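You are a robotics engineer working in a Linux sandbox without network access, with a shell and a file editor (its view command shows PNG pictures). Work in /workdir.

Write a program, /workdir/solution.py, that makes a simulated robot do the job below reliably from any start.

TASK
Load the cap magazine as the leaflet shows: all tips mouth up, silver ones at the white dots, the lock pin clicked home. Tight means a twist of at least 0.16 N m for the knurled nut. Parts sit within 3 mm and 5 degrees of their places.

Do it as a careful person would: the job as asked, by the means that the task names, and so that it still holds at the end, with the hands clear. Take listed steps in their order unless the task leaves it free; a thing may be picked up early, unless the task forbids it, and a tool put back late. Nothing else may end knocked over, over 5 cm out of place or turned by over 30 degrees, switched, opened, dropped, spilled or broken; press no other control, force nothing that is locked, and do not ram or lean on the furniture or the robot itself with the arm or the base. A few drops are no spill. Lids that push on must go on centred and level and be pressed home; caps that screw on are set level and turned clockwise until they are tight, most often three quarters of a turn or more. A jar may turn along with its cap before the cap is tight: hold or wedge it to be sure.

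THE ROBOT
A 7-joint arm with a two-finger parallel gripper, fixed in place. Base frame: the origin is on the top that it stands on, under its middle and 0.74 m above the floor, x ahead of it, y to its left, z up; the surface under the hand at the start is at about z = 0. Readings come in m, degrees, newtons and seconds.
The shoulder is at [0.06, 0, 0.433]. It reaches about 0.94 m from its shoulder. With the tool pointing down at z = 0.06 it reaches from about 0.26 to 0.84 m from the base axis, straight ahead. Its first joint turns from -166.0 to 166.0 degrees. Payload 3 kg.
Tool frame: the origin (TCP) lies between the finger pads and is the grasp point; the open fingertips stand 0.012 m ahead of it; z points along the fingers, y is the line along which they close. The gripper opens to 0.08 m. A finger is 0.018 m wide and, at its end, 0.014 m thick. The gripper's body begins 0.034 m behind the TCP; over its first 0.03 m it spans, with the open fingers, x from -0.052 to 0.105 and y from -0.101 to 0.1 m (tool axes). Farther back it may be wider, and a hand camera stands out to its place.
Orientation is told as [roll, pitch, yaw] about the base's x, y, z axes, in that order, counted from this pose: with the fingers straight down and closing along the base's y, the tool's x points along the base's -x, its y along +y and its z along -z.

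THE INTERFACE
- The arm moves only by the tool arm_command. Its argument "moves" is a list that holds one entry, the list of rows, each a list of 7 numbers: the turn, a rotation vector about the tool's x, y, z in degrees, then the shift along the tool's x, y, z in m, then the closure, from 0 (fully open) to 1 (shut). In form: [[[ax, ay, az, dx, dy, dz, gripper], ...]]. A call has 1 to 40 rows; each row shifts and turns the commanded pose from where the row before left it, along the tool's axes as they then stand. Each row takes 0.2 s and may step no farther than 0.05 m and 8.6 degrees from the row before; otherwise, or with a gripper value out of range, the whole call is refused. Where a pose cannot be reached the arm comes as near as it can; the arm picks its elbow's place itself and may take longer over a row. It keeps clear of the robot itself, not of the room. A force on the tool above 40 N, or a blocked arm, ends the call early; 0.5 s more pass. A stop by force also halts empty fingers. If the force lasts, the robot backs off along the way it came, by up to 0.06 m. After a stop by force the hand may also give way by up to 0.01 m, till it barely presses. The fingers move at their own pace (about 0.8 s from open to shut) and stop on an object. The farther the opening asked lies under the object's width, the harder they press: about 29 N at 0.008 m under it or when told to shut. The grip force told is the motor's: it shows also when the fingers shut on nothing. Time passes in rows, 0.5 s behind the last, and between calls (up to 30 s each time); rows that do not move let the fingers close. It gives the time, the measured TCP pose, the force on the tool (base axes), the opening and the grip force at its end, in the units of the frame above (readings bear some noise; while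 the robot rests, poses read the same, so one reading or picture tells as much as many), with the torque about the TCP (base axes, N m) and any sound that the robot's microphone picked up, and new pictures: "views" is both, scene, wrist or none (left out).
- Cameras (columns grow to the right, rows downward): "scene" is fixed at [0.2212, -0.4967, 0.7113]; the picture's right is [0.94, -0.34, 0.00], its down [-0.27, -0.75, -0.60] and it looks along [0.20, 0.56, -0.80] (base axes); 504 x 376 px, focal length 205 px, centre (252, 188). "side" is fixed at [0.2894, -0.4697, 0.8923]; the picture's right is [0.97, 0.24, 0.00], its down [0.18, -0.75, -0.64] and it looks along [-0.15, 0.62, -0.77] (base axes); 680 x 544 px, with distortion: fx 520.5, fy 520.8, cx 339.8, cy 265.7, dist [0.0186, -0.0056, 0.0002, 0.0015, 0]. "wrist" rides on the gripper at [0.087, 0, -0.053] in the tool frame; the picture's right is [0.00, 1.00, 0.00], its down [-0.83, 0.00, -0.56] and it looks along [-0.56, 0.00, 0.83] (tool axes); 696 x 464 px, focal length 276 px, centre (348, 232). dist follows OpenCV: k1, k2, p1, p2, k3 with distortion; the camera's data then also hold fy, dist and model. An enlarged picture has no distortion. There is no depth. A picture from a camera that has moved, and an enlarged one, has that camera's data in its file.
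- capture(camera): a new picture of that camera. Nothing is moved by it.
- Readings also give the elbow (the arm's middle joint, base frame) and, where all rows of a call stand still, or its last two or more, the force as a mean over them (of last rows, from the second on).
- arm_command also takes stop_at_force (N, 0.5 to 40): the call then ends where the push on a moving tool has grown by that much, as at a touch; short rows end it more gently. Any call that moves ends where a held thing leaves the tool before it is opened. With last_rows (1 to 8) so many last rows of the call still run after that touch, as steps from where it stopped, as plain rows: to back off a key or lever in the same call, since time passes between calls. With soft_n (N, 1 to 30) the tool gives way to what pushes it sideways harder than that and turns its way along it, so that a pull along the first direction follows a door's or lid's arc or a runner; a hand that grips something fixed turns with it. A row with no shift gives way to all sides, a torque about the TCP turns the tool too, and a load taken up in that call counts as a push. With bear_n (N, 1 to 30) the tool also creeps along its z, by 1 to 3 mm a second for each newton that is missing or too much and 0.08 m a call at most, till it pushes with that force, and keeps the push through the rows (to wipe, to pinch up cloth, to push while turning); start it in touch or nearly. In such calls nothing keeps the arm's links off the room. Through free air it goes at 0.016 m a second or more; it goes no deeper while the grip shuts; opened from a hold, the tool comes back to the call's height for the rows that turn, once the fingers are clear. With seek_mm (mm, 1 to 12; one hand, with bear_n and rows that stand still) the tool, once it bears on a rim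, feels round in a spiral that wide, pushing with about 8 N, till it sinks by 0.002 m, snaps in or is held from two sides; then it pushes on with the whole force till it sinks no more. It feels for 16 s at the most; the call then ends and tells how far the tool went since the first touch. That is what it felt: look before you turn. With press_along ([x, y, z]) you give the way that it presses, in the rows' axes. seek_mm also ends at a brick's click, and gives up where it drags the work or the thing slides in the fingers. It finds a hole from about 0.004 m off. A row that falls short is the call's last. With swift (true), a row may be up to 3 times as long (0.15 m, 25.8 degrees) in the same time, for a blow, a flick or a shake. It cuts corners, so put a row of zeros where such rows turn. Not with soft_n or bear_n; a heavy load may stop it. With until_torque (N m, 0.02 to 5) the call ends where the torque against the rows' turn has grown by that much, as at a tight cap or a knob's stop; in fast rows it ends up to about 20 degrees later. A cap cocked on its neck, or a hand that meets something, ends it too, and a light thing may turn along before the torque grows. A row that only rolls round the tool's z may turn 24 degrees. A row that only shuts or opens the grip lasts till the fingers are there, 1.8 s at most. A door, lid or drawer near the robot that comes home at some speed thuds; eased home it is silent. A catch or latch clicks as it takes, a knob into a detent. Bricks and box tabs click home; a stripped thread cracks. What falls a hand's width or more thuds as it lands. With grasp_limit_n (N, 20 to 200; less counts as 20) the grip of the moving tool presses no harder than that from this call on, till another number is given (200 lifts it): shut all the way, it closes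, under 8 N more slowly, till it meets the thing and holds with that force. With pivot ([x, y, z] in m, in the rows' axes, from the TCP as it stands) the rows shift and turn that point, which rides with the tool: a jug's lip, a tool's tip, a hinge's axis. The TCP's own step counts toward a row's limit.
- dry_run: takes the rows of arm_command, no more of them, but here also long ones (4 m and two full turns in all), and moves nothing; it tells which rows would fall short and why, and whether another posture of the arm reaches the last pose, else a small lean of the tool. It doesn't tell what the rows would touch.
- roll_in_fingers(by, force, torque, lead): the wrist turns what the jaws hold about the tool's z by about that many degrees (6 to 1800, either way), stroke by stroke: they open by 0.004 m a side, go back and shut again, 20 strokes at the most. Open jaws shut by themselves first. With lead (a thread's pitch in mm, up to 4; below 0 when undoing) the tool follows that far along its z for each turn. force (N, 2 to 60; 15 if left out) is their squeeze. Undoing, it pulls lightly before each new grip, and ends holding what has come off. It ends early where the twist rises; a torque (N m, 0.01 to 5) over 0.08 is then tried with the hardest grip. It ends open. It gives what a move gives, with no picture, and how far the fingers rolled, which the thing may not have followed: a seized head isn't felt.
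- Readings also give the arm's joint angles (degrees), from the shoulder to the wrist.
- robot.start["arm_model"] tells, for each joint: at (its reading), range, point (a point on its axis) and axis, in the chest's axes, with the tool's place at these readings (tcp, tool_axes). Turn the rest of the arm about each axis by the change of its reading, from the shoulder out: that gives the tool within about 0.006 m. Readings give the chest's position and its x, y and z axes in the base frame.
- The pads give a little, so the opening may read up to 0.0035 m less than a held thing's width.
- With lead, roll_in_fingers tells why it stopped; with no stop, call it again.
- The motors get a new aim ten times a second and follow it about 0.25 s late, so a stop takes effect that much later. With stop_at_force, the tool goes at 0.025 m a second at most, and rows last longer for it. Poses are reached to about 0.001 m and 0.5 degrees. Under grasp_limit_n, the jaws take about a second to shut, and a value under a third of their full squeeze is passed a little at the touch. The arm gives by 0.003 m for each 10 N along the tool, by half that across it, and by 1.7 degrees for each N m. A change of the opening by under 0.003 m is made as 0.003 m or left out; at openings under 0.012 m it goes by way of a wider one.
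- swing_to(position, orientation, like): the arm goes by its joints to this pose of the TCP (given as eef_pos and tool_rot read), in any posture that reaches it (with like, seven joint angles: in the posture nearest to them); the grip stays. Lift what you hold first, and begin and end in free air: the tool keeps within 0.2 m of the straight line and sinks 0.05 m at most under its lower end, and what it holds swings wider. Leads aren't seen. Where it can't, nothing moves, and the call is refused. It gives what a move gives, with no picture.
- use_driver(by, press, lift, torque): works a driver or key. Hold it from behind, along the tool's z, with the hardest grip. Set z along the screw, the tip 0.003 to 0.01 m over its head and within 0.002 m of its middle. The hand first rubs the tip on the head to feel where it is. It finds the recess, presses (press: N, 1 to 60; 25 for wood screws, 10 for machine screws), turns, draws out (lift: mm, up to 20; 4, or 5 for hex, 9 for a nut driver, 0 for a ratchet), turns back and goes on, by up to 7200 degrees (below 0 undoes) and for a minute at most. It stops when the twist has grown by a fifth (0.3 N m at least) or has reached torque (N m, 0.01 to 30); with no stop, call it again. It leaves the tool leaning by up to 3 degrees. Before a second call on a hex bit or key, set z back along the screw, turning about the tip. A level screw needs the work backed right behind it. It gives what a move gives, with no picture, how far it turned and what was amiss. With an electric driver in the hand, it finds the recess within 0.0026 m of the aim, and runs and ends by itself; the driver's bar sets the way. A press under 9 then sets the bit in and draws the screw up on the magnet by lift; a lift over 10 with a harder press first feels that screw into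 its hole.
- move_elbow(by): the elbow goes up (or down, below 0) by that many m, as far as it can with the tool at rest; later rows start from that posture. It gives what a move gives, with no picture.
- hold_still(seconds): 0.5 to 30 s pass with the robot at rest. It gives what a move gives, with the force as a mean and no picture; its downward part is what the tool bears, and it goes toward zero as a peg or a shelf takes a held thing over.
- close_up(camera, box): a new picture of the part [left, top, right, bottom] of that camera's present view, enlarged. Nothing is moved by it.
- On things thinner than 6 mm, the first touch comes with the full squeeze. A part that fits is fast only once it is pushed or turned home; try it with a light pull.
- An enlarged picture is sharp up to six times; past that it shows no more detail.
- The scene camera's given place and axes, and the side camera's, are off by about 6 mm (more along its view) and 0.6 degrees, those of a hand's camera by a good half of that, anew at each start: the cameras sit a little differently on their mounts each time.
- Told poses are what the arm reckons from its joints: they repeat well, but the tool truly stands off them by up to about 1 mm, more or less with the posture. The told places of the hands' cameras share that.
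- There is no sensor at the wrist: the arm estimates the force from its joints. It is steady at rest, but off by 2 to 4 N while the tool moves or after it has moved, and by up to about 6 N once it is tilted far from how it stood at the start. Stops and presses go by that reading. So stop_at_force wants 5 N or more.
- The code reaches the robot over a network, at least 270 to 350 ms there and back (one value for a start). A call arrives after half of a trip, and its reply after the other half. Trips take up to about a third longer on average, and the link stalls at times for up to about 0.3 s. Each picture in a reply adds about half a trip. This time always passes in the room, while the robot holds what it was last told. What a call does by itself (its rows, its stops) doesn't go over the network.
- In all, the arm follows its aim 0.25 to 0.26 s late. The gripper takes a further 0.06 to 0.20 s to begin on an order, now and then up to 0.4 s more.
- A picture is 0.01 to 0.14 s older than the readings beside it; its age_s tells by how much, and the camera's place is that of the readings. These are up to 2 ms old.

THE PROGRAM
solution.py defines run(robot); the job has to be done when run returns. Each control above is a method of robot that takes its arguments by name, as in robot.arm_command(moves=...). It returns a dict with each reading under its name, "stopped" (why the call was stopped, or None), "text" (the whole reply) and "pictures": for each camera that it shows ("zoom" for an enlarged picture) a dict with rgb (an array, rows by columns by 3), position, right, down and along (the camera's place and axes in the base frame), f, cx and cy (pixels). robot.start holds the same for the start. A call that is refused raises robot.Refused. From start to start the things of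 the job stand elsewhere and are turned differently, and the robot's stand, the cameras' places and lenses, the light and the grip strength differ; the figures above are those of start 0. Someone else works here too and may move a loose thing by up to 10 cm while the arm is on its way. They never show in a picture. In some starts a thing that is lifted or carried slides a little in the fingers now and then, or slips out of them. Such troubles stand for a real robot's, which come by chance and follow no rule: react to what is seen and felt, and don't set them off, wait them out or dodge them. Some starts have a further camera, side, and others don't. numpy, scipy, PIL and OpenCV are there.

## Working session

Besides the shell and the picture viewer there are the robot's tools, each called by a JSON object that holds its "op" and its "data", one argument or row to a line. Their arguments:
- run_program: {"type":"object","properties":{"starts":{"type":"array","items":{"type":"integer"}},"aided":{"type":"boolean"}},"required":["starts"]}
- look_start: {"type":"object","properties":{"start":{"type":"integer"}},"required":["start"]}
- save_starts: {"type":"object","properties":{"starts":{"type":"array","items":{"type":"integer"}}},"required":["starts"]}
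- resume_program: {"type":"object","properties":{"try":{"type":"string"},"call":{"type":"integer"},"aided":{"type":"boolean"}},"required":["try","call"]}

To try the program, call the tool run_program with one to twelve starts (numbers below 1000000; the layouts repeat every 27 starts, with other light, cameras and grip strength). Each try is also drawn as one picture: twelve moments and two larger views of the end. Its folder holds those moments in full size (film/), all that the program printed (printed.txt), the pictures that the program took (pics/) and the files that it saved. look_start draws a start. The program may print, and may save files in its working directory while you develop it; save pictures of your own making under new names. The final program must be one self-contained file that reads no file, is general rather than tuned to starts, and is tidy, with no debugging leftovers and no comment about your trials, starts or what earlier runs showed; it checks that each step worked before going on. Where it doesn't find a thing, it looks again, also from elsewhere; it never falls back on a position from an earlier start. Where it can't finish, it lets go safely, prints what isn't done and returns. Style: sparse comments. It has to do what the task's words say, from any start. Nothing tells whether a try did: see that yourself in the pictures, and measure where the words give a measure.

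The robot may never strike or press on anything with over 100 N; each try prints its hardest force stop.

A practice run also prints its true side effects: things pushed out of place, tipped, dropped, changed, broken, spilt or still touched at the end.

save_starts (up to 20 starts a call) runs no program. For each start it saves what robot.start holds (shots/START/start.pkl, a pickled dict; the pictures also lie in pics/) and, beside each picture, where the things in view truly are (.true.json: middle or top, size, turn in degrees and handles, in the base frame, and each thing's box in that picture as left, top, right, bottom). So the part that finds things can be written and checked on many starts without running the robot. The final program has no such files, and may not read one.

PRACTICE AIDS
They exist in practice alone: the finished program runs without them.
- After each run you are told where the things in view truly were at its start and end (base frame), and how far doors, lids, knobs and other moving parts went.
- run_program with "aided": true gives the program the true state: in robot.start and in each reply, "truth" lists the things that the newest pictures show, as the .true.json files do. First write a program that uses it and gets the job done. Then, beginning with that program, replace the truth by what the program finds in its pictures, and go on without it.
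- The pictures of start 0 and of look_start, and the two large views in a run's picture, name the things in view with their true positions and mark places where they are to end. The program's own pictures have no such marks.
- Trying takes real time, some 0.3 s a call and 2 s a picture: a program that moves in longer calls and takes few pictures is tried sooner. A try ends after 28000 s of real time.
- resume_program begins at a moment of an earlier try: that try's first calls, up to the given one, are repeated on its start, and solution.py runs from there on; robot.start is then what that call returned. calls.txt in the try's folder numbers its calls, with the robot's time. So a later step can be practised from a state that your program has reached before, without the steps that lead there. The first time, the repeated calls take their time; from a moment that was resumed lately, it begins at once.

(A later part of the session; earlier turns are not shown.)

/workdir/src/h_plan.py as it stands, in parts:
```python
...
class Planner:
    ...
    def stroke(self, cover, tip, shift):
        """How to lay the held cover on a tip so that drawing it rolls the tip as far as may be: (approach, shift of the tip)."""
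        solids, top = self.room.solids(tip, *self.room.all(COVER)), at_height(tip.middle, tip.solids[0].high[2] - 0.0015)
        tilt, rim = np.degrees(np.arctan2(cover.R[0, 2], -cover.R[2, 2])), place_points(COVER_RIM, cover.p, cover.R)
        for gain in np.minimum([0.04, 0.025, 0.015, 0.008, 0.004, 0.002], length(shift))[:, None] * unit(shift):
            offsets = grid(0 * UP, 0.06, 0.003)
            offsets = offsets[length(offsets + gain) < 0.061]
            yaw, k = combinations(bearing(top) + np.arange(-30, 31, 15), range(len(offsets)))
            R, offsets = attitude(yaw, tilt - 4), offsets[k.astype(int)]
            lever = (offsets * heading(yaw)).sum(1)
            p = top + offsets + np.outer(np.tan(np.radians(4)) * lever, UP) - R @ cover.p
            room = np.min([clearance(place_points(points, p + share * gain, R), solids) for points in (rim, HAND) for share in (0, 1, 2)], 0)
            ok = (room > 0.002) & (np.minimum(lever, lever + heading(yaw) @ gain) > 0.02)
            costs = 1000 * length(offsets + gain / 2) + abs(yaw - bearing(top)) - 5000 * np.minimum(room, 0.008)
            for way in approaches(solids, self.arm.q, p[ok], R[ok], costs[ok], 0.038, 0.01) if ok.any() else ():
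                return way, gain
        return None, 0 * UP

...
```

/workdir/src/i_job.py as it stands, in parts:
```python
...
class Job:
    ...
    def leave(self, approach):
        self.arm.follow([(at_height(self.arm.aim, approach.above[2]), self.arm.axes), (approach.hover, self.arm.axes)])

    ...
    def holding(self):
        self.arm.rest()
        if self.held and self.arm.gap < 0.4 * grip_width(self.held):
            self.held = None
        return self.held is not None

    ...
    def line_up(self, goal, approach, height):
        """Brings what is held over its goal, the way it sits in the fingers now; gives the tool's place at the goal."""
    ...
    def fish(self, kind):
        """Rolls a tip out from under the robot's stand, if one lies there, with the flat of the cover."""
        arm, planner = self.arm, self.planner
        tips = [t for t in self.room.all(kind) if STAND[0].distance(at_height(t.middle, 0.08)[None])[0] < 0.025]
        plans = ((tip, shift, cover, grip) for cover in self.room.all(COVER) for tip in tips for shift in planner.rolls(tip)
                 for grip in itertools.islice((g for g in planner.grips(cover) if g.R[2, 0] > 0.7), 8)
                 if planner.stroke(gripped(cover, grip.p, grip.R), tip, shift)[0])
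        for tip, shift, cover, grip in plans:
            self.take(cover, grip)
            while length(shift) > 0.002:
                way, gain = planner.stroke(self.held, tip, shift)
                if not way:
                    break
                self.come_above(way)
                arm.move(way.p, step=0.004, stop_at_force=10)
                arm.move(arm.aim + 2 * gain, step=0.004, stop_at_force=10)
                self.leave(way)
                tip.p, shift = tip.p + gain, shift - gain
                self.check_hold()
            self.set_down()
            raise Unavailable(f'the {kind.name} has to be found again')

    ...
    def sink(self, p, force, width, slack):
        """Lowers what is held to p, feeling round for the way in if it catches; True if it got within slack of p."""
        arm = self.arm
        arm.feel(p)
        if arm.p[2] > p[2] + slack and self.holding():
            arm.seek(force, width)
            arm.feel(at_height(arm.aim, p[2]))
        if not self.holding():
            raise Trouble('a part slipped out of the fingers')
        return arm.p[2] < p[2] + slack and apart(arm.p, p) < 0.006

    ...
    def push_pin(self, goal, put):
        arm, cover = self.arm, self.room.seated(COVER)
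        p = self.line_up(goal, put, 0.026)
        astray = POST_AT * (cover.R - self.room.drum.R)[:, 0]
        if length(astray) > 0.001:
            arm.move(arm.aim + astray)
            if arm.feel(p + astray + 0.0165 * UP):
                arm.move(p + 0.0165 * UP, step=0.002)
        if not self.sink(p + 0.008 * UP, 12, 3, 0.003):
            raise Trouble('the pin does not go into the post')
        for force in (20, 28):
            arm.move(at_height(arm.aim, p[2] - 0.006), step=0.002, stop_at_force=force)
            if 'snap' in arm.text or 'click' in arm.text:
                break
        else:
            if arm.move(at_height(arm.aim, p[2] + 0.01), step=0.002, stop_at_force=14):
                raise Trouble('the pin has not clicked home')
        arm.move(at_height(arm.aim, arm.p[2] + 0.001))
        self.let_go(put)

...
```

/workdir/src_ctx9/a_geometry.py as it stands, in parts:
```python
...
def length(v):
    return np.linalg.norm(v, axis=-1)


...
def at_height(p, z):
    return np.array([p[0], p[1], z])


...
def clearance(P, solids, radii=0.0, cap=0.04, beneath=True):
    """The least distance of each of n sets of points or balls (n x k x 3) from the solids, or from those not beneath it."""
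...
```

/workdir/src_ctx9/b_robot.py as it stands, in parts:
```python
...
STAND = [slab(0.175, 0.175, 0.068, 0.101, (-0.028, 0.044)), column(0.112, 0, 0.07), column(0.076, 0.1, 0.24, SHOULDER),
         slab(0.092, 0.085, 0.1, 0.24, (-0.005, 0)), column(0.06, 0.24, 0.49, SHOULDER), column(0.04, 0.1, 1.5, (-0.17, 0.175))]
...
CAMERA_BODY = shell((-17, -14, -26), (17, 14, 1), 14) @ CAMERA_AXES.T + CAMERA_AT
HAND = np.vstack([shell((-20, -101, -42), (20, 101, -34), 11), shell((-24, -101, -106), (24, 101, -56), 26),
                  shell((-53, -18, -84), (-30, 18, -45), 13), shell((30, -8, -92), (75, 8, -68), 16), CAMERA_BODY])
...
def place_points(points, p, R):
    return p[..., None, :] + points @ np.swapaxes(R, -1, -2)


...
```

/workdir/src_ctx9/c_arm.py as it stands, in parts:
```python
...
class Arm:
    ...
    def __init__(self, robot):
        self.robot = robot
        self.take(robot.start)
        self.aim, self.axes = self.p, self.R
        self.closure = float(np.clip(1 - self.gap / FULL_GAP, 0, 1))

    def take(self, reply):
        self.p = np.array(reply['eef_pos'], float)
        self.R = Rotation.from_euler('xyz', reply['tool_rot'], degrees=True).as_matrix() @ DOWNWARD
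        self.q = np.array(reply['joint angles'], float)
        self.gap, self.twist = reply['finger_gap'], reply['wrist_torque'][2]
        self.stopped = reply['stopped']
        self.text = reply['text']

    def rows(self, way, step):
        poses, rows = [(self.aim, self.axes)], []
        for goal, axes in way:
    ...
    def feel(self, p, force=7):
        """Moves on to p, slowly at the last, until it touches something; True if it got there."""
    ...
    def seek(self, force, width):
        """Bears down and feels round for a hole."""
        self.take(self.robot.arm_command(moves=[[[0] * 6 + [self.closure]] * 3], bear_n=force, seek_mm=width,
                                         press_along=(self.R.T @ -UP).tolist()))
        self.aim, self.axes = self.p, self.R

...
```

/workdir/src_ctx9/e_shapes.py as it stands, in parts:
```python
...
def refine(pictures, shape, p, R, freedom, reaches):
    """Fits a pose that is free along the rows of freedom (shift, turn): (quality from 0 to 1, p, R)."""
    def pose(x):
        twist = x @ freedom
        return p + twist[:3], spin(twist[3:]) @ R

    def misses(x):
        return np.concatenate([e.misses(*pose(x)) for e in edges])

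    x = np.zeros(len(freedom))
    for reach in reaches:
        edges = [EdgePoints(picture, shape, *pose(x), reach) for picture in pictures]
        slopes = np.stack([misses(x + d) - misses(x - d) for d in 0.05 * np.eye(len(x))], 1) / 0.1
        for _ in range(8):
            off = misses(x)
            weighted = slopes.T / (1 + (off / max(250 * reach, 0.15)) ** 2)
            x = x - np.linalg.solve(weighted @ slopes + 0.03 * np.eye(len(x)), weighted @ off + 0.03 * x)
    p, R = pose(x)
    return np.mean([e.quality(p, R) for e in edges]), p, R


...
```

```bash
cd /workdir && python3 - <<'E'
def sub(f, a, b):
    s = open(f).read(); assert s.count(a) == 1, (f, a, s.count(a)); open(f, 'w').write(s.replace(a, b))
sub('src/h_plan.py', """            room = np.min([clearance(place_points(points, p + share * gain, R), solids) for points in (rim, HAND) for share in (0, 1, 2)], 0)
""", """            room = np.min([clearance(place_points(points, p + share * gain, R), near) - margin for share in (0, 1, 2)
                           for points, near, margin in ((rim, solids, 0), (HAND, solids, 0.002), (CAMERA_BODY, STAND, 0.012))], 0)
""")
sub('src/i_job.py', """                self.leave(way)
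                tip.p, shift = tip.p + gain, shift - gain
""", """                gain = at_height(arm.p - way.p, 0) / 2
                self.leave(way)
                tip.p, shift = tip.p + gain, shift - gain
""")
sub('src/i_job.py', """            while length(shift) > 0.002:
                way, gain = planner.stroke(self.held, tip, shift)
                if not way:
""", """            for _ in range(8):
                way, gain = planner.stroke(self.held, tip, shift)
                if not way or length(shift) < 0.004:
""")
E
awk '/^install.*pin/{f=1} f{print}' runs/053_start110/log.txt | grep -v "^identify\|^scan\|  -> \(nothing\|long\|square\|pin block\)" | cut -c1-230 | grep -v "fit\[.*\(tip\|block\|wheel\|cover\|nut\)" | head -150
```

```text
install[608] t867.9 real578 pin[274.7, 218.9, 55.0]
tighten[608] t867.9 real578
  come[609] to [274.6, 298.9, 88.5] yaw-10 tilt0 cost11 way [0.0, 0.0, 35.0] q [ 55.  11.  -0. 160.   0.   9.  64.]
drift[612] t872.1 real580 cover[274.6, 298.9, 51.0]
  -> [0.0, -0.2, 0.3] q0.54
nut_height[614] t875.1 real581 [274.6, 298.7, 69.3]
  -> 0.0069186643055408475 q0.79
roll[619] t881.5 real583 
  [620] t924.0 [274.8, 299.3, 93.4] F [-0.9, 1.4, -0.5] gap 46.0 fingers rolled: 600.0 | strokes: 5
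  -> False
nut_height[622] t926.9 real594 [274.6, 298.7, 69.3]
  -> 0.00498747647795314 q0.73
roll[632] t937.4 real597 
  [633] t988.6 [275.1, 299.6, 92.9] F [-0.5, 2.3, -0.4] gap 46.7 fingers rolled: 600.0 | strokes: 5
  -> False
nut_height[635] t991.5 real609 [274.6, 298.7, 69.3]
  -> 0.0033661156907931478 q0.74
roll[645] t1002.1 real612 
  [646] t1044.9 [274.6, 299.3, 89.8] F [-1.1, 1.7, -0.1] gap 46.0 fingers rolled: 600.0 | strokes: 5
  -> False
nut_height[648] t1047.8 real625 [274.6, 298.7, 69.3]
  -> 0.0014071378200354034 q0.72
roll[658] t1058.2 real628 
  [659] t1095.9 [275.2, 299.4, 89.7] F [0.7, 2.6, -1.8] gap 44.8 fingers rolled: 390.0 | strokes: 5 | stopped: the twist at the wrist rose to the torque asked for
  -> True
nut_height[661] t1098.2 real641 [274.6, 298.7, 69.3]
  -> -0.0002797080917161382 q0.77
roll[671] t1108.8 real644 
  [672] t1152.5 [275.2, 299.4, 88.7] F [0.0, 2.0, 0.1] gap 45.2 fingers rolled: 322.0 | strokes: 5 | stopped: the twist at the wrist rose to the torque asked for
  -> True
nut_height[674] t1154.8 real655 [274.6, 298.7, 69.3]
  -> 0.00029793557031929097 q0.72
holds_twist[684] t1165.4 real658
  -> True
take[691] t1175.3 real694 pin[389.1, 202.1, 8.0] 
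grasp[691] t1175.3 real694 pin[389.1, 202.1, 8.0] 
  come[692] to [388.6, 203.0, 15.6] yaw-214 tilt15 cost141 way [0.0, 0.0, 35.0] q [  69.   34.  -27.  155.    1.   -8. -101.]
  fit[698] pin pitch90 q0.81 [388.9, 202.1, 8.0] yaw-123.9 tint [-0.34  1.74 -0.56] | lock pin d11.2 yaw56.0 tilt90 z0.0
  hold[711] pin moved [-2.3, -0.1, 1.4] turned [  0. -40.  -0.] now [-3.8, 9.4, 9.1] q0.66/0.79 gap 38.0
set_down[711] t1213.7 real703 pin[274.7, 218.9, 55.0]
  hold[713] pin moved [-0.0, 0.0, -0.0] turned [-0. -0.  0.] now [-3.8, 9.4, 9.0] q0.86/0.82 gap 38.0
  come[713] to [500.7, -153.1, 17.6] yaw-250 tilt10 cost17 way [0.0, 0.0, 35.0] q [   0.   33.  -16.  142.   -1.    0. -122.]
  hold[720] pin moved [-0.0, 0.0, -0.1] turned [ 0. -0.  0.] now [-3.8, 9.4, 9.0] q0.83/0.76 gap 38.0
let_go[723] t1245.0 real743 
  TROUBLE in install[726]: the pin needs another grip
install[726] t1249.4 real744 pin[274.7, 218.9, 55.0]
take[726] t1249.4 real745 pin[499.6, -151.1, 8.0] 
grasp[726] t1249.4 real745 pin[499.6, -151.1, 8.0] 
  come[727] to [485.4, -156.3, 15.2] yaw-160 tilt46 cost45 way [0.0, 0.0, 35.0] q [-26.  33.  -1. 139. 126.  41.  10.]
  fit[732] pin pitch90 q0.16 [501.1, -158.0, 8.0] yaw-159.5 tint [-0.25  0.07 -0.01] | lock pin d18.5 yaw-70.0 tilt90 z-0.002
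  TROUBLE in grasp[733]: the pin is no longer where it was
  TROUBLE in take[733]: the pin is no longer where it was
  TROUBLE in install[733]: the pin is no longer where it was
take_stock[733] t1261.3 real747
inspect[735] t1264.0 real748
seated[739] t1272.5 real750 pin[274.7, 218.9, 55.0]
  -> NOT SEEN q0.42
survey[740] real751
  fit[755] pin pitch90 q0.81 [506.2, -173.3, 8.0] yaw-160.0 tint [-0.37  1.73 -0.58] | lock pin d9.9 yaw-70.0 tilt90 z-0.002
  -> pin
  missing [] loose 4 offset [-0.99 -2.88 -1.53  0.15  0.35  0.02] at [86.8, -0.1, -53.3]
study[755] t1289.4 real762 pin [497.7, -176.4, 8.0] 0.025
locate[766] t1307.3 real767  pin [497.7, -176.4, 8.0] 0.025
  fit[759] pin pitch90 q0.84 [506.1, -173.2, 8.0] yaw-159.8 tint [-0.25  1.73 -0.53] | lock pin d10.0 yaw-70.0 tilt90 z-0.002
  -> pin [506.1, -173.2, 8.0] axis [-0.94 -0.35 -0.  ] q [0.46 0.55 0.46 0.44 0.41 0.46 0.72 0.34 0.25 0.35 0.42 0.18 0.27 0.61 0.17 0.16 0.15 0.3  0.09 0.09 0.84 0.84]
search[766] t1307.3 real774 pin
install[766] t1307.3 real774 pin[274.7, 218.9, 55.0]
take[766] t1307.3 real776 pin[506.1, -173.2, 8.0] 
grasp[766] t1307.3 real776 pin[506.1, -173.2, 8.0] 
  come[767] to [492.1, -178.4, 15.5] yaw-160 tilt41 cost75 way [0.0, 0.0, 35.0] q [-34.  34.   6. 135. 120.  31.  13.]
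  fit[771] pin pitch90 q0.72 [506.2, -173.6, 8.0] yaw-160.8 tint [-0.47  1.72 -0.57] | lock pin d10.0 yaw-70.0 tilt90 z-0.002
  hold[784] pin moved [-1.1, -0.2, 0.7] turned [ 0.  -5.8 -0. ] now [-1.5, -0.2, 10.3] q0.70/0.81 gap 14.8
  come[784] to [282.7, 217.3, 70.5] yaw-190 tilt-43 cost27 way [0.0, 0.0, 35.0] q [  25.   19.    6.  148.   32.   53. -167.]
drift[790] t1346.9 real787 cover[274.6, 298.9, 51.0]
  -> [-0.1, 0.1, 0.5] q0.62
  hold[794] pin moved [-0.1, -0.3, 0.1] turned [0. 1. 0.] now [-1.6, -0.4, 10.5] q0.71/0.71 gap 14.4
sink[801] t1359.8 real792 [282.8, 216.3, 78.7]   0.003
  [802] t1361.4 [283.2, 216.6, 91.2] F [1.1, 2.0, 1.5] gap 14.4 stopped in row 4: FORCE; 
  [803] t1362.7 [283.3, 216.5, 91.2] F [0.9, 1.4, 1.0] gap 14.4 stopped in row 2: FORCE; 
  [805] t1381.4 [279.8, 217.8, 86.4] F [0.7, 2.0, 9.7] gap 14.4 the tool went since the first touch: [-0.0035, 0.0013, -0.0046]
  [806] t1382.7 [279.0, 218.0, 86.3] F [1.7, 2.3, -0.3] gap 14.4 stopped in row 2: FORCE; 
  -> False
  TROUBLE in install[808]: the pin does not go into the post
take_stock[808] t1385.7 real807
set_down[809] t1387.0 real808
  hold[811] pin moved [0.1, 0.1, -0.6] turned [-0.  -0.9 -0. ] now [-1.4, -0.3, 9.8] q0.65/0.65 gap 14.4
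  come[811] to [464.7, -175.8, 15.8] yaw0 tilt47 cost44 way [0.0, 0.0, 35.0] q [-48.  51.  31. 108. -36.  80.   7.]
  hold[818] pin moved [-0.4, -0.1, 0.1] turned [0.  3.7 0. ] now [-1.9, -0.4, 9.9] q0.57/0.57 gap 14.4
let_go[826] t1411.3 real816 
inspect[830] t1417.4 real817
seated[834] t1426.1 real820 pin[274.7, 218.9, 55.0]
  -> NOT SEEN q0.44
survey[835] real820
  fit[850] pin pitch90 q0.76 [448.7, -175.8, 8.0] yaw0.1 tint [-0.45  1.8  -0.61] | lock pin d8.7 yaw90.0 tilt90 z-0.003
  -> pin
  missing [] loose 4 offset [-0.99 -2.88 -1.53  0.15  0.35  0.02] at [86.8, -0.1, -53.3]
search[850] t1442.6 real832 pin
install[850] t1442.6 real832 pin[274.7, 218.9, 55.0]
take[850] t1442.6 real834 pin[448.7, -175.8, 8.0] 
grasp[850] t1442.6 real834 pin[448.7, -175.8, 8.0] 
  come[851] to [463.8, -175.8, 15.2] yaw0 tilt46 cost39 way [0.0, 0.0, 35.0] q [-47.  51.  30. 108. -36.  79.   7.]
  fit[856] pin pitch90 q0.77 [448.7, -176.0, 8.0] yaw-0.8 tint [-0.6   1.78 -0.59] | lock pin d8.7 yaw90.0 tilt90 z-0.003
  hold[869] pin moved [0.3, 0.3, -0.5] turned [ 0. -2.  0.] now [-1.0, 0.3, 8.7] q0.69/0.69 gap 14.4
  come[869] to [281.2, 218.0, 69.8] yaw-190 tilt-42 cost25 way [0.0, 0.0, 35.0] q [ -19.   27.   46.  150.    9.   45. -149.]
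drift[874] t1481.4 real844 cover[274.6, 298.9, 51.0]
  -> [0.0, 0.0, 0.0] q0.45
  hold[878] pin moved [-0.0, -0.4, 0.0] turned [-0.   0.4 -0. ] now [-1.0, -0.1, 8.7] q0.75/0.75 gap 14.4
sink[885] t1494.3 real849 [281.7, 217.4, 77.7]   0.003
  [886] t1496.1 [281.7, 217.5, 85.6] F [2.5, 1.0, 1.0] gap 14.4 stopped in row 5: FORCE; 
  [887] t1497.2 [281.6, 217.5, 85.6] F [2.5, 1.2, -0.7] gap 14.4 stopped in row 2: FORCE; 
  [889] t1505.1 [280.3, 218.4, 69.7] F [1.5, 2.0, 0.4] gap 14.4 the tool went since the first touch: [-0.0011, 0.0006, -0.0158] | heard: snap | stopped in row 3: it sank and bears again, or is held from two sides; the commanded po
  [890] t1506.4 [280.4, 218.2, 70.9] F [2.1, 1.9, 3.6] gap 14.4 stopped in row 2: FORCE; 
  [891] t1507.8 [280.4, 218.3, 72.0] F [2.0, 2.2, 2.9] gap 14.4 stopped in row 3: FORCE; 
  [892] t1509.2 [280.4, 218.3, 72.4] F [2.4, 2.4, 0.1] gap 14.4 stopped in row 3: FORCE; 
  -> True
  [894] t1512.5 [280.5, 218.2, 69.6] F [2.5, 1.2, 0.5] gap 14.4 stopped in row 5: FORCE; 
  [897] t1518.3 [281.6, 217.9, 141.3] F [4.5, 2.4, -2.5] gap 14.4 heard: pop
  TROUBLE in install[897]: the pin has not clicked home
take_stock[897] t1518.3 real857
set_down[898] t1519.6 real857
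  hold[900] pin moved [0.1, -0.2, -0.3] turned [ 0.  -0.4  0. ] now [-0.9, -0.3, 8.4] q0.78/0.78 gap 14.4
  come[900] to [464.3, -175.8, 14.3] yaw-0 tilt48 cost47 way [0.0, 0.0, 35.0] q [-47.  52.  31. 107. -36.  82.   7.]
  hold[907] pin moved [0.1, 0.6, -0.2] turned [ 0.  -0.9 -0. ] now [-0.8, 0.3, 8.3] q0.71/0.71 gap 14.4
let_go[910] t1538.5 real865 
inspect[914] t1544.7 real866
seated[918] t1553.6 real869 pin[274.7, 218.9, 55.0]
  -> NOT SEEN q0.43
survey[919] real869
  fit[934] pin pitch90 q0.76 [448.8, -178.2, 8.0] yaw-0.1 tint [-0.46  1.79 -0.61] | lock pin d8.8 yaw90.0 tilt90 z-0.003
  -> pin
  missing [] loose 4 offset [-0.99 -2.88 -1.53  0.15  0.35  0.02] at [86.8, -0.1, -53.3]
search[934] t1570.8 real880 pin
install[934] t1570.8 real880 pin[274.7, 218.9, 55.0]
take[934] t1570.8 real881 pin[448.8, -178.2, 8.0] 
grasp[934] t1570.8 real881 pin[448.8, -178.2, 8.0] 
  come[935] to [463.9, -178.3, 15.2] yaw-0 tilt46 cost38 way [0.0, 0.0, 35.0] q [-48.  51.  30. 108. -36.  79.   7.]
  fit[940] pin pitch90 q0.76 [448.9, -178.5, 8.0] yaw-0.6 tint [-0.6   1.77 -0.6 ] | lock pin d8.9 yaw90.0 tilt90 z-0.003
  hold[953] pin moved [0.1, -0.0, -0.3] turned [-0.  -0.8  0. ] now [-0.8, -0.0, 9.6] q0.75/0.75 gap 14.4
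  come[953] to [281.7, 217.7, 70.5] yaw-190 tilt-43 cost25 way [0.0, 0.0, 35.0] q [ -20.   28.   46.  149.    8.   46. -149.]
drift[958] t1609.5 real892 cover[274.6, 298.9, 51.0]
  -> [-0.3, -0.2, 0.2] q0.63
  hold[962] pin moved [-0.0, -0.3, 0.0] turned [-0.   0.5 -0. ] now [-0.8, -0.3, 9.6] q0.84/0.84 gap 14.4
sink[969] t1622.3 real897 [281.7, 217.5, 78.5]   0.003
  [970] t1624.2 [281.4, 218.1, 84.1] F [0.2, 1.4, 1.1] gap 14.4 stopped in row 6: FORCE; 
  -> True
  [973] t1629.9 [281.9, 218.1, 69.9] F [1.3, 1.7, 0.3] gap 14.4 heard: snap | stopped in row 7: FORCE; 
let_go[974] t1630.9 real900 
seated[976] t1633.9 real900 pin[274.4, 218.7, 55.2]
  fit[977] pin pitch0 q0.88 [275.2, 218.7, 55.2] yaw-89.9 tint [-0.61  1.61 -0.49] | lock pin d1.3 yaw-144.0 tilt1 z0.035
  -> [275.2, 218.7, 55.2] yaw-89.9 q0.95
```

```bash
cd /workdir && python3 - <<'E'
def sub(f, a, b):
    s = open(f).read(); assert s.count(a) == 1, (f, a, s.count(a)); open(f, 'w').write(s.replace(a, b))
sub('src/i_job.py', """        if arm.p[2] > p[2] + slack and self.holding():
            arm.seek(force, width)
            arm.feel(at_height(arm.aim, p[2]))
""", """        ledge = np.inf
        while p[2] + slack < arm.p[2] < ledge - 0.002 and self.holding():
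            ledge = arm.p[2]
            arm.seek(force, width)
            arm.feel(at_height(arm.aim, p[2]))
""")
sub('src/i_job.py', """        p = self.line_up(goal, put, 0.026)
""", """        p, arm.clicked = self.line_up(goal, put, 0.026), False
""")
sub('src/i_job.py', """            if 'snap' in arm.text or 'click' in arm.text:
""", """            if arm.clicked:
""")
sub('src/c_arm.py', """        self.robot = robot
""", """        self.robot, self.clicked = robot, False
""")
sub('src/c_arm.py', """        self.text = reply['text']
""", """        self.text = reply['text']
        for sound in re.findall(r'\\b(snap|click|pop)\\b', self.text):
            self.clicked = sound != 'pop'
""")
E
grep -ho "heard: [a-z, ]*" runs/05[0-9]_*/log.txt runs/04[0-9]_*/log.txt | sort | uniq -c; grep -h "click" runs/0[45]*/log.txt | grep -v TROUBLE | head -3
./x.sh; python3 -c "import ast;ast.parse(open('solution.py').read())"
```

```text
      1 heard: pop
     13 heard: snap
     27 heard: snap 
      3 heard: thud 
      1 heard: thud, thud, thud, thud
```

{"op": "run_program", "data": {
  "starts": [120,121,122,123,124,125,126,127,128,129,130,131],
  "aided": true
}}

```text
start 120: the program ran to its end; ended at 2767 s after 1690 calls; force stops 0; side effects: none; picture: runs/060_start120/film.png
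truly, at the start (base frame, m): pocket wheel middle [0.063, 0.444, 0.013], turned 157.0 degrees; copper tip middle [0.022, 0.551, 0.012], turned 9.0 degrees; copper tip middle [0.097, 0.561, 0.012], turned -118.0 degrees; copper tip middle [0.181, 0.545, 0.012], turned -180.0 degrees; copper tip middle [0.26, 0.64, 0.016], turned -90.0 degrees; copper tip middle [0.3, 0.6, 0.016], turned -90.0 degrees; copper tip middle [0.393, 0.67, 0.012], turned 133.0 degrees; silver tip middle [0.18, -0.022, 0.012], turned 56.0 degrees; silver tip middle [0.24, 0.0, 0.016], turned -90.0 degrees; silver tip middle [0.339, -0.136, 0.012], turned -37.0 degrees; silver tip middle [0.349, 0.083, 0.012], turned 31.0 degrees; drum cover middle [0.223, 0.113, 0.009], turned -161.0 degrees; knurled nut middle [0.236, 0.723, 0.008], turned 55.0 degrees; lock pin middle [0.422, 0.121, 0.008], turned -157.0 degrees; leaflet middle [0.487, 0.403, 0.133], turned -83.0 degrees; copper tip block middle [0.26, 0.62, 0.008], turned -90.0 degrees
truly, at the end (base frame, m): pocket wheel middle [0.275, 0.3, 0.039], turned -88.0 degrees; copper tip middle [0.262, 0.255, 0.038], turned -148.0 degrees; copper tip middle [0.322, 0.301, 0.038], turned -68.0 degrees; copper tip middle [0.313, 0.273, 0.038], turned 131.0 degrees; copper tip middle [0.236, 0.327, 0.038], turned -39.0 degrees; copper tip middle [0.259, 0.344, 0.038], turned -130.0 degrees; copper tip middle [0.237, 0.271, 0.038], turned -110.0 degrees; silver tip middle [0.288, 0.345, 0.038], turned 172.0 degrees; silver tip middle [0.312, 0.328, 0.038], turned 80.0 degrees; silver tip middle [0.29, 0.255, 0.038], turned 101.0 degrees; silver tip middle [0.228, 0.299, 0.038], turned -65.0 degrees; drum cover middle [0.275, 0.286, 0.06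], turned -90.0 degrees; knurled nut middle [0.275, 0.3, 0.077], turned -93.0 degrees; lock pin middle [0.275, 0.22, 0.054], turned -25.0 degrees; pin block middle [0.36, 0.13, 0.011], turned -90.0 degrees; leaflet middle [0.487, 0.404, 0.133], turned -83.0 degrees

start 121: the program ran to its end; ended at 1299 s after 770 calls; force stops 0; side effects: none; picture: runs/060_start121/film.png
truly, at the start (base frame, m): pocket wheel middle [0.254, 0.361, 0.013], turned -5.0 degrees; copper tip middle [0.032, 0.316, 0.012], turned -32.0 degrees; copper tip middle [0.212, 0.534, 0.012], turned -63.0 degrees; copper tip middle [0.306, 0.477, 0.016], turned -105.0 degrees; copper tip middle [0.238, 0.6, 0.012], turned -40.0 degrees; copper tip middle [0.345, 0.466, 0.016], turned -105.0 degrees; copper tip middle [0.355, 0.505, 0.016], turned -105.0 degrees; silver tip middle [0.101, -0.141, 0.012], turned -80.0 degrees; silver tip middle [0.24, -0.1, 0.016], turned -90.0 degrees; silver tip middle [0.187, -0.212, 0.012], turned 74.0 degrees; silver tip middle [0.423, -0.027, 0.012], turned 28.0 degrees; drum cover middle [0.229, 0.014, 0.009], turned -166.0 degrees; knurled nut middle [0.388, 0.174, 0.008], turned 91.0 degrees; lock pin middle [0.376, -0.075, 0.008], turned 174.0 degrees; copper tip block middle [0.311, 0.496, 0.008], turned -105.0 degrees; leaflet middle [0.546, 0.28, 0.133], turned -99.0 degrees
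truly, at the end (base frame, m): pocket wheel middle [0.275, 0.2, 0.039], turned -90.0 degrees; copper tip middle [0.237, 0.172, 0.038], turned -141.0 degrees; copper tip middle [0.237, 0.228, 0.038], turned -42.0 degrees; copper tip middle [0.321, 0.2, 0.038], turned -25.0 degrees; copper tip middle [0.26, 0.155, 0.038], turned 60.0 degrees; copper tip middle [0.313, 0.172, 0.038], turned 46.0 degrees; copper tip middle [0.26, 0.245, 0.038], turned -5.0 degrees; silver tip middle [0.289, 0.245, 0.038], turned 129.0 degrees; silver tip middle [0.313, 0.228, 0.038], turned -70.0 degrees; silver tip middle [0.228, 0.2, 0.038], turned 0.0 degrees; silver tip middle [0.289, 0.155, 0.038], turned -153.0 degrees; drum cover middle [0.275, 0.186, 0.06], turned -90.0 degrees; knurled nut middle [0.275, 0.2, 0.077], turned 169.0 degrees; lock pin middle [0.275, 0.12, 0.054], turned -10.0 degrees; pin block middle [0.36, 0.03, 0.011], turned -90.0 degrees; coated tip block middle [0.26, -0.12, 0.008], turned -90.0 degrees

start 122: the program ran to its end; ended at 1293 s after 769 calls; force stops 0; side effects: none; picture: runs/060_start122/film.png
truly, at the start (base frame, m): pocket wheel middle [0.625, 0.207, 0.013], turned 41.0 degrees; copper tip middle [0.525, 0.365, 0.012], turned 36.0 degrees; copper tip middle [0.602, 0.387, 0.012], turned -79.0 degrees; copper tip middle [0.679, 0.311, 0.016], turned -135.0 degrees; copper tip middle [0.752, 0.422, 0.012], turned 93.0 degrees; copper tip middle [0.707, 0.283, 0.016], turned -135.0 degrees; copper tip middle [0.757, 0.328, 0.012], turned 155.0 degrees; silver tip middle [0.248, -0.11, 0.016], turned -142.0 degrees; silver tip middle [0.16, -0.213, 0.012], turned -56.0 degrees; drum cover middle [0.275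, 0.047, 0.009], turned 124.0 degrees; knurled nut middle [0.474, 0.338, 0.008], turned 138.0 degrees; lock pin middle [0.456, -0.064, 0.008], turned -133.0 degrees; copper tip block middle [0.693, 0.325, 0.008], turned -135.0 degrees
truly, at the end (base frame, m): pocket wheel middle [0.477, 0.088, 0.039], turned -135.0 degrees; copper tip middle [0.484, 0.042, 0.038], turned -24.0 degrees; copper tip middle [0.51, 0.054, 0.038], turned -19.0 degrees; copper tip middle [0.499, 0.13, 0.038], turned -124.0 degrees; copper tip middle [0.435, 0.067, 0.038], turned 20.0 degrees; copper tip middle [0.47, 0.135, 0.038], turned -55.0 degrees; copper tip middle [0.431, 0.096, 0.038], turned -36.0 degrees; silver tip middle [0.455, 0.046, 0.038], turned 119.0 degrees; silver tip middle [0.519, 0.109, 0.038], turned 88.0 degrees; silver tip middle [0.444, 0.121, 0.038], turned -57.0 degrees; drum cover middle [0.467, 0.079, 0.06], turned -135.0 degrees; knurled nut middle [0.477, 0.088, 0.077], turned 121.0 degrees; lock pin middle [0.421, 0.032, 0.055], turned 137.0 degrees; pin block middle [0.417, -0.092, 0.011], turned -135.0 degrees; leaflet middle [0.634, -0.121, 0.133], turned -132.0 degrees; coated tip block middle [0.244, -0.138, 0.008], turned -142.0 degrees

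start 123: the program ran to its end; ended at 1284 s after 803 calls; force stops 0; side effects: none; picture: runs/060_start123/film.png
truly, at the start (base frame, m): pocket wheel middle [0.095, 0.411, 0.013], turned 143.0 degrees; copper tip middle [0.28, 0.632, 0.012], turned -103.0 degrees; copper tip middle [0.26, 0.569, 0.012], turned -18.0 degrees; copper tip middle [0.346, 0.642, 0.016], turned -80.0 degrees; copper tip middle [0.339, 0.681, 0.016], turned -80.0 degrees; copper tip middle [0.382, 0.552, 0.012], turned -176.0 degrees; copper tip middle [0.381, 0.745, 0.008], turned -169.0 degrees; silver tip middle [0.373, 0.01, 0.012], turned 69.0 degrees; silver tip middle [0.393, -0.076, 0.012], turned 44.0 degrees; silver tip middle [0.428, 0.068, 0.012], turned -101.0 degrees; drum cover middle [0.237, 0.105, 0.009], turned -160.0 degrees; knurled nut middle [0.453, 0.14, 0.008], turned -49.0 degrees; lock pin middle [0.38, 0.062, 0.008], turned 144.0 degrees; pin block middle [0.36, 0.13, 0.011], turned -90.0 degrees; leaflet middle [0.556, 0.409, 0.133], turned -100.0 degrees
truly, at the end (base frame, m): pocket wheel middle [0.275, 0.3, 0.039], turned -88.0 degrees; copper tip middle [0.238, 0.271, 0.038], turned -42.0 degrees; copper tip middle [0.314, 0.273, 0.038], turned -57.0 degrees; copper tip middle [0.26, 0.344, 0.038], turned 130.0 degrees; copper tip middle [0.237, 0.326, 0.038], turned -29.0 degrees; copper tip middle [0.322, 0.301, 0.038], turned -106.0 degrees; copper tip middle [0.262, 0.255, 0.038], turned 104.0 degrees; silver tip middle [0.289, 0.345, 0.038], turned 169.0 degrees; silver tip middle [0.228, 0.299, 0.038], turned 79.0 degrees; silver tip middle [0.312, 0.328, 0.038], turned 114.0 degrees; silver tip middle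 [0.291, 0.255, 0.038], turned 11.0 degrees; drum cover middle [0.275, 0.286, 0.06], turned -90.0 degrees; knurled nut middle [0.275, 0.3, 0.077], turned -9.0 degrees; lock pin middle [0.275, 0.22, 0.054], turned 2.0 degrees; pin block middle [0.36, 0.13, 0.011], turned -90.0 degrees; coated tip block middle [0.202, -0.048, 0.008], turned -102.0 degrees

start 124: the program ran to its end; ended at 1361 s after 839 calls; force stops 0; side effects: none; picture: runs/060_start124/film.png
truly, at the start (base frame, m): pocket wheel middle [0.164, 0.525, 0.013], turned 55.0 degrees; copper tip middle [0.319, 0.507, 0.016], turned -104.0 degrees; copper tip middle [0.14, 0.699, 0.012], turned -146.0 degrees; copper tip middle [0.358, 0.497, 0.016], turned -104.0 degrees; copper tip middle [0.368, 0.536, 0.016], turned -104.0 degrees; copper tip middle [0.408, 0.598, 0.012], turned -125.0 degrees; copper tip middle [0.293, 0.671, 0.012], turned -55.0 degrees; silver tip middle [0.183, -0.085, 0.012], turned -118.0 degrees; silver tip middle [0.167, -0.011, 0.012], turned 89.0 degrees; silver tip middle [0.381, -0.071, 0.012], turned 147.0 degrees; silver tip middle [0.28, 0.0, 0.016], turned -90.0 degrees; drum cover middle [0.237, 0.105, 0.009], turned -160.0 degrees; knurled nut middle [0.439, 0.084, 0.008], turned 150.0 degrees; lock pin middle [0.417, 0.281, 0.008], turned 160.0 degrees; copper tip block middle [0.363, 0.517, 0.008], turned -104.0 degrees
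truly, at the end (base frame, m): pocket wheel middle [0.275, 0.3, 0.039], turned -90.0 degrees; copper tip middle [0.322, 0.3, 0.038], turned 157.0 degrees; copper tip middle [0.238, 0.271, 0.038], turned -147.0 degrees; copper tip middle [0.314, 0.272, 0.038], turned 36.0 degrees; copper tip middle [0.26, 0.344, 0.038], turned 114.0 degrees; copper tip middle [0.237, 0.327, 0.038], turned -63.0 degrees; copper tip middle [0.261, 0.255, 0.038], turned 64.0 degrees; silver tip middle [0.289, 0.344, 0.038], turned 11.0 degrees; silver tip middle [0.228, 0.299, 0.038], turned 73.0 degrees; silver tip middle [0.29, 0.255, 0.038], turned -54.0 degrees; silver tip middle [0.313, 0.328, 0.038], turned 69.0 degrees; drum cover middle [0.275, 0.286, 0.06], turned -89.0 degrees; knurled nut middle [0.275, 0.3, 0.077], turned 180.0 degrees; lock pin middle [0.275, 0.22, 0.054], turned -8.0 degrees; pin block middle [0.36, 0.13, 0.011], turned -90.0 degrees; coated tip block middle [0.26, -0.02, 0.008], turned -90.0 degrees

start 125: the program ran to its end; ended at 1241 s after 719 calls; force stops 0; side effects: none; picture: runs/060_start125/film.png
truly, at the start (base frame, m): pocket wheel middle [0.391, 0.286, 0.013], turned 140.0 degrees; copper tip middle [0.557, 0.417, 0.012], turned 51.0 degrees; copper tip middle [0.767, 0.4, 0.012], turned 129.0 degrees; copper tip middle [0.679, 0.311, 0.016], turned -135.0 degrees; copper tip middle [0.561, 0.366, 0.012], turned 126.0 degrees; copper tip middle [0.713, 0.142, 0.012], turned -178.0 degrees; copper tip middle [0.759, 0.324, 0.012], turned 70.0 degrees; silver tip middle [0.22, -0.245, 0.012], turned -28.0 degrees; silver tip middle [0.194, -0.059, 0.016], turned -139.0 degrees; silver tip middle [0.307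, -0.18, 0.012], turned -46.0 degrees; silver tip middle [0.22, -0.089, 0.016], turned -139.0 degrees; drum cover middle [0.317, -0.02, 0.009], turned 152.0 degrees; knurled nut middle [0.598, 0.288, 0.008], turned 43.0 degrees; lock pin middle [0.481, -0.044, 0.008], turned -89.0 degrees; pin block middle [0.417, -0.092, 0.011], turned -135.0 degrees; leaflet middle [0.616, -0.188, 0.133], turned -144.0 degrees
truly, at the end (base frame, m): pocket wheel middle [0.477, 0.088, 0.039], turned -135.0 degrees; copper tip middle [0.499, 0.13, 0.038], turned 61.0 degrees; copper tip middle [0.435, 0.068, 0.038], turned -149.0 degrees; copper tip middle [0.47, 0.135, 0.038], turned -65.0 degrees; copper tip middle [0.511, 0.055, 0.038], turned 6.0 degrees; copper tip middle [0.485, 0.042, 0.038], turned -27.0 degrees; copper tip middle [0.431, 0.096, 0.038], turned -110.0 degrees; silver tip middle [0.523, 0.081, 0.038], turned -28.0 degrees; silver tip middle [0.444, 0.122, 0.038], turned 12.0 degrees; silver tip middle [0.456, 0.046, 0.038], turned -56.0 degrees; silver tip middle [0.519, 0.109, 0.038], turned 111.0 degrees; drum cover middle [0.467, 0.078, 0.06], turned -135.0 degrees; knurled nut middle [0.477, 0.089, 0.077], turned 28.0 degrees; lock pin middle [0.421, 0.032, 0.054], turned -72.0 degrees; pin block middle [0.417, -0.092, 0.011], turned -135.0 degrees; leaflet middle [0.616, -0.188, 0.133], turned -144.0 degrees

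start 126: the program ran to its end; ended at 1396 s after 798 calls; force stops 0; side effects: none; picture: runs/060_start126/film.png
truly, at the start (base frame, m): pocket wheel middle [0.083, 0.373, 0.013], turned -10.0 degrees; copper tip middle [0.219, 0.478, 0.012], turned -52.0 degrees; copper tip middle [0.101, 0.487, 0.012], turned -26.0 degrees; copper tip middle [0.246, 0.525, 0.012], turned 49.0 degrees; copper tip middle [0.132, 0.641, 0.012], turned 7.0 degrees; copper tip middle [0.391, 0.539, 0.016], turned -86.0 degrees; copper tip middle [0.387, 0.655, 0.012], turned 133.0 degrees; silver tip middle [0.258, -0.173, 0.012], turned 129.0 degrees; silver tip middle [0.19, -0.075, 0.016], turned -91.0 degrees; silver tip middle [0.399, -0.121, 0.012], turned -155.0 degrees; silver tip middle [0.23, -0.076, 0.016], turned -91.0 degrees; drum cover middle [0.226, 0.066, 0.009], turned -168.0 degrees; knurled nut middle [0.399, 0.398, 0.008], turned -85.0 degrees; lock pin middle [0.412, 0.168, 0.008], turned -130.0 degrees; pin block middle [0.36, 0.08, 0.011], turned -90.0 degrees; leaflet middle [0.585, 0.291, 0.133], turned -84.0 degrees
truly, at the end (base frame, m): pocket wheel middle [0.275, 0.25, 0.039], turned -90.0 degrees; copper tip middle [0.313, 0.223, 0.038], turned 78.0 degrees; copper tip middle [0.26, 0.295, 0.038], turned 4.0 degrees; copper tip middle [0.322, 0.25, 0.038], turned -50.0 degrees; copper tip middle [0.261, 0.205, 0.038], turned -151.0 degrees; copper tip middle [0.237, 0.277, 0.038], turned 13.0 degrees; copper tip middle [0.238, 0.223, 0.038], turned -30.0 degrees; silver tip middle [0.313, 0.278, 0.038], turned -10.0 degrees; silver tip middle [0.228, 0.25, 0.038], turned -91.0 degrees; silver tip middle [0.29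, 0.205, 0.038], turned -175.0 degrees; silver tip middle [0.289, 0.295, 0.038], turned 9.0 degrees; drum cover middle [0.275, 0.236, 0.06], turned -90.0 degrees; knurled nut middle [0.275, 0.25, 0.077], turned -136.0 degrees; lock pin middle [0.275, 0.17, 0.055], turned -116.0 degrees; pin block middle [0.36, 0.08, 0.011], turned -90.0 degrees; coated tip block middle [0.21, -0.095, 0.008], turned -91.0 degrees

start 127: the program ran to its end; ended at 1377 s after 813 calls; force stops 0; side effects: none; picture: runs/060_start127/film.png
truly, at the start (base frame, m): pocket wheel middle [0.452, 0.28, 0.013], turned 12.0 degrees; copper tip middle [0.579, 0.417, 0.012], turned 117.0 degrees; copper tip middle [0.654, 0.477, 0.012], turned -26.0 degrees; copper tip middle [0.69, 0.293, 0.016], turned -133.0 degrees; copper tip middle [0.73, 0.391, 0.012], turned 57.0 degrees; copper tip middle [0.72, 0.266, 0.016], turned -133.0 degrees; copper tip middle [0.758, 0.427, 0.012], turned 95.0 degrees; silver tip middle [0.218, -0.045, 0.012], turned -165.0 degrees; silver tip middle [0.318, -0.246, 0.012], turned 139.0 degrees; drum cover middle [0.264, 0.056, 0.009], turned 131.0 degrees; knurled nut middle [0.827, 0.333, 0.008], turned 149.0 degrees; lock pin middle [0.499, -0.04, 0.008], turned -111.0 degrees; copper tip block middle [0.704, 0.308, 0.008], turned -133.0 degrees
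truly, at the end (base frame, m): pocket wheel middle [0.477, 0.089, 0.039], turned -135.0 degrees; copper tip middle [0.511, 0.056, 0.038], turned -3.0 degrees; copper tip middle [0.47, 0.135, 0.038], turned -7.0 degrees; copper tip middle [0.485, 0.042, 0.038], turned -4.0 degrees; copper tip middle [0.431, 0.096, 0.038], turned 67.0 degrees; copper tip middle [0.498, 0.131, 0.038], turned 87.0 degrees; copper tip middle [0.436, 0.067, 0.038], turned -176.0 degrees; silver tip middle [0.444, 0.122, 0.038], turned -14.0 degrees; silver tip middle [0.519, 0.11, 0.038], turned -85.0 degrees; silver tip middle [0.456, 0.047, 0.038], turned -121.0 degrees; drum cover middle [0.467, 0.079, 0.06], turned -135.0 degrees; knurled nut middle [0.477, 0.089, 0.077], turned 104.0 degrees; lock pin middle [0.421, 0.032, 0.054], turned -100.0 degrees; pin block middle [0.417, -0.092, 0.011], turned -135.0 degrees; leaflet middle [0.61, -0.181, 0.133], turned -142.0 degrees; coated tip block middle [0.24, -0.127, 0.008], turned -135.0 degrees

start 128: the program ran to its end; ended at 1297 s after 755 calls; force stops 0; side effects: none; picture: runs/060_start128/film.png
truly, at the start (base frame, m): pocket wheel middle [0.08, 0.356, 0.013], turned -27.0 degrees; copper tip middle [0.253, 0.41, 0.012], turned 98.0 degrees; copper tip middle [0.055, 0.481, 0.012], turned 40.0 degrees; copper tip middle [0.26, 0.55, 0.016], turned -90.0 degrees; copper tip middle [0.26, 0.59, 0.016], turned -90.0 degrees; copper tip middle [0.349, 0.417, 0.012], turned 36.0 degrees; copper tip middle [0.303, 0.633, 0.012], turned 127.0 degrees; silver tip middle [0.389, -0.143, 0.012], turned 29.0 degrees; silver tip middle [0.372, -0.043, 0.012], turned 11.0 degrees; drum cover middle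 [0.217, 0.067, 0.009], turned -164.0 degrees; knurled nut middle [0.245, 0.468, 0.008], turned -107.0 degrees; lock pin middle [0.487, 0.021, 0.008], turned -63.0 degrees; leaflet middle [0.544, 0.304, 0.133], turned -81.0 degrees; pin block middle [0.36, 0.08, 0.011], turned -90.0 degrees
truly, at the end (base frame, m): pocket wheel middle [0.275, 0.25, 0.039], turned -91.0 degrees; copper tip middle [0.322, 0.25, 0.038], turned 17.0 degrees; copper tip middle [0.261, 0.295, 0.038], turned 49.0 degrees; copper tip middle [0.238, 0.279, 0.038], turned -170.0 degrees; copper tip middle [0.237, 0.223, 0.038], turned 60.0 degrees; copper tip middle [0.313, 0.222, 0.038], turned -174.0 degrees; copper tip middle [0.26, 0.206, 0.038], turned 177.0 degrees; silver tip middle [0.291, 0.295, 0.038], turned 128.0 degrees; silver tip middle [0.228, 0.25, 0.038], turned 5.0 degrees; silver tip middle [0.29, 0.206, 0.038], turned 120.0 degrees; silver tip middle [0.314, 0.278, 0.038], turned 30.0 degrees; drum cover middle [0.275, 0.236, 0.06], turned -90.0 degrees; knurled nut middle [0.275, 0.25, 0.077], turned -67.0 degrees; lock pin middle [0.275, 0.17, 0.054], turned 7.0 degrees; pin block middle [0.36, 0.08, 0.011], turned -90.0 degrees; leaflet middle [0.544, 0.304, 0.133], turned -81.0 degrees

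start 129: the program ran to its end; ended at 1104 s after 679 calls; force stops 0; side effects: none; picture: runs/060_start129/film.png
truly, at the start (base frame, m): pocket wheel middle [0.461, 0.302, 0.013], turned 130.0 degrees; copper tip middle [0.558, 0.437, 0.016], turned -146.0 degrees; copper tip middle [0.591, 0.459, 0.016], turned -146.0 degrees; copper tip middle [0.674, 0.116, 0.012], turned 92.0 degrees; copper tip middle [0.704, 0.31, 0.012], turned 106.0 degrees; copper tip middle [0.766, 0.243, 0.012], turned -30.0 degrees; copper tip middle [0.643, 0.233, 0.012], turned -38.0 degrees; silver tip middle [0.206, 0.077, 0.012], turned 127.0 degrees; silver tip middle [0.234, -0.123, 0.016], turned -117.0 degrees; silver tip middle [0.286, -0.248, 0.012], turned 71.0 degrees; silver tip middle [0.404, -0.211, 0.012], turned -119.0 degrees; drum cover middle [0.313, -0.022, 0.009], turned 155.0 degrees; knurled nut middle [0.669, 0.477, 0.008], turned 149.0 degrees; lock pin middle [0.348, -0.176, 0.008], turned 165.0 degrees; copper tip block middle [0.596, 0.415, 0.008], turned -146.0 degrees; leaflet middle [0.673, -0.124, 0.133], turned -126.0 degrees
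truly, at the end (base frame, m): pocket wheel middle [0.478, 0.088, 0.039], turned -136.0 degrees; copper tip middle [0.5, 0.13, 0.038], turned -126.0 degrees; copper tip middle [0.471, 0.135, 0.038], turned -97.0 degrees; copper tip middle [0.485, 0.042, 0.038], turned 71.0 degrees; copper tip middle [0.432, 0.097, 0.038], turned -53.0 degrees; copper tip middle [0.436, 0.068, 0.038], turned -120.0 degrees; copper tip middle [0.511, 0.055, 0.038], turned 41.0 degrees; silver tip middle [0.445, 0.122, 0.038], turned -81.0 degrees; silver tip middle [0.52, 0.109, 0.038], turned 123.0 degrees; silver tip middle [0.524, 0.08, 0.038], turned 60.0 degrees; silver tip middle [0.456, 0.047, 0.038], turned -159.0 degrees; drum cover middle [0.467, 0.079, 0.06], turned -135.0 degrees; knurled nut middle [0.477, 0.088, 0.077], turned 124.0 degrees; lock pin middle [0.421, 0.032, 0.054], turned -53.0 degrees; pin block middle [0.417, -0.092, 0.011], turned -135.0 degrees; leaflet middle [0.673, -0.124, 0.133], turned -126.0 degrees

start 130: the program ran to its end; ended at 1244 s after 764 calls; force stops 0; side effects: none; picture: runs/060_start130/film.png
truly, at the start (base frame, m): pocket wheel middle [0.704, 0.183, 0.013], turned -139.0 degrees; copper tip middle [0.528, 0.398, 0.012], turned -135.0 degrees; copper tip middle [0.665, 0.272, 0.012], turned -114.0 degrees; copper tip middle [0.625, 0.285, 0.012], turned -63.0 degrees; copper tip middle [0.734, 0.354, 0.016], turned -142.0 degrees; copper tip middle [0.727, 0.298, 0.016], turned -142.0 degrees; copper tip middle [0.759, 0.323, 0.016], turned -142.0 degrees; silver tip middle [0.269, -0.216, 0.012], turned -73.0 degrees; silver tip middle [0.21, -0.084, 0.016], turned -127.0 degrees; silver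 tip middle [0.293, -0.268, 0.012], turned -106.0 degrees; silver tip middle [0.316, -0.195, 0.012], turned -58.0 degrees; drum cover middle [0.277, 0.009, 0.009], turned 148.0 degrees; knurled nut middle [0.786, 0.418, 0.008], turned 49.0 degrees; lock pin middle [0.515, -0.2, 0.008], turned -180.0 degrees
truly, at the end (base frame, m): pocket wheel middle [0.478, 0.088, 0.039], turned -135.0 degrees; copper tip middle [0.51, 0.055, 0.038], turned -94.0 degrees; copper tip middle [0.5, 0.13, 0.038], turned -64.0 degrees; copper tip middle [0.484, 0.042, 0.038], turned -93.0 degrees; copper tip middle [0.431, 0.097, 0.038], turned 70.0 degrees; copper tip middle [0.471, 0.135, 0.038], turned -43.0 degrees; copper tip middle [0.436, 0.067, 0.038], turned -61.0 degrees; silver tip middle [0.52, 0.109, 0.038], turned 49.0 degrees; silver tip middle [0.445, 0.122, 0.038], turned -168.0 degrees; silver tip middle [0.456, 0.047, 0.038], turned -16.0 degrees; silver tip middle [0.524, 0.08, 0.038], turned -28.0 degrees; drum cover middle [0.467, 0.079, 0.06], turned -135.0 degrees; knurled nut middle [0.477, 0.089, 0.077], turned -26.0 degrees; lock pin middle [0.421, 0.032, 0.055], turned -57.0 degrees; pin block middle [0.417, -0.092, 0.011], turned -135.0 degrees; coated tip block middle [0.215, -0.112, 0.008], turned -127.0 degrees

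start 131: the program ran to its end; ended at 1555 s after 938 calls; force stops 0; side effects: none; picture: runs/060_start131/film.png
truly, at the start (base frame, m): pocket wheel middle [0.408, 0.085, 0.013], turned 37.0 degrees; copper tip middle [0.21, 0.102, 0.012], turned -151.0 degrees; copper tip middle [0.151, 0.246, 0.012], turned 165.0 degrees; copper tip middle [0.295, 0.034, 0.012], turned 119.0 degrees; copper tip middle [0.14, 0.365, 0.016], turned 16.0 degrees; copper tip middle [0.168, 0.415, 0.016], turned 16.0 degrees; copper tip middle [0.129, 0.404, 0.016], turned 16.0 degrees; silver tip middle [0.844, 0.236, 0.012], turned -82.0 degrees; silver tip middle [0.805, 0.346, 0.016], turned -6.0 degrees; silver tip middle [0.771, 0.27, 0.012], turned 15.0 degrees; silver tip middle [0.81, 0.386, 0.016], turned -6.0 degrees; drum cover middle [0.614, 0.104, 0.009], turned -54.0 degrees; knurled nut middle [0.53, 0.435, 0.008], turned -53.0 degrees; lock pin middle [0.455, 0.427, 0.008], turned -43.0 degrees; copper tip block middle [0.159, 0.371, 0.008], turned 16.0 degrees; leaflet middle [0.449, 0.59, 0.133], turned 2.0 degrees
truly, at the end (base frame, m): pocket wheel middle [0.5, 0.275, 0.039], turned 2.0 degrees; copper tip middle [0.529, 0.238, 0.038], turned 9.0 degrees; copper tip middle [0.546, 0.263, 0.038], turned -175.0 degrees; copper tip middle [0.474, 0.237, 0.038], turned 168.0 degrees; copper tip middle [0.527, 0.314, 0.038], turned -1.0 degrees; copper tip middle [0.456, 0.26, 0.038], turned -135.0 degrees; copper tip middle [0.499, 0.322, 0.038], turned 46.0 degrees; silver tip middle [0.544, 0.291, 0.038], turned 68.0 degrees; silver tip middle [0.471, 0.313, 0.038], turned -55.0 degrees; silver tip middle [0.502, 0.228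, 0.038], turned -166.0 degrees; silver tip middle [0.455, 0.289, 0.038], turned -15.0 degrees; drum cover middle [0.514, 0.275, 0.06], turned 0.0 degrees; knurled nut middle [0.5, 0.275, 0.077], turned -80.0 degrees; lock pin middle [0.58, 0.275, 0.054], turned -11.0 degrees; pin block middle [0.67, 0.36, 0.011], turned 0.0 degrees; coated tip block middle [0.827, 0.364, 0.008], turned -6.0 degrees
```

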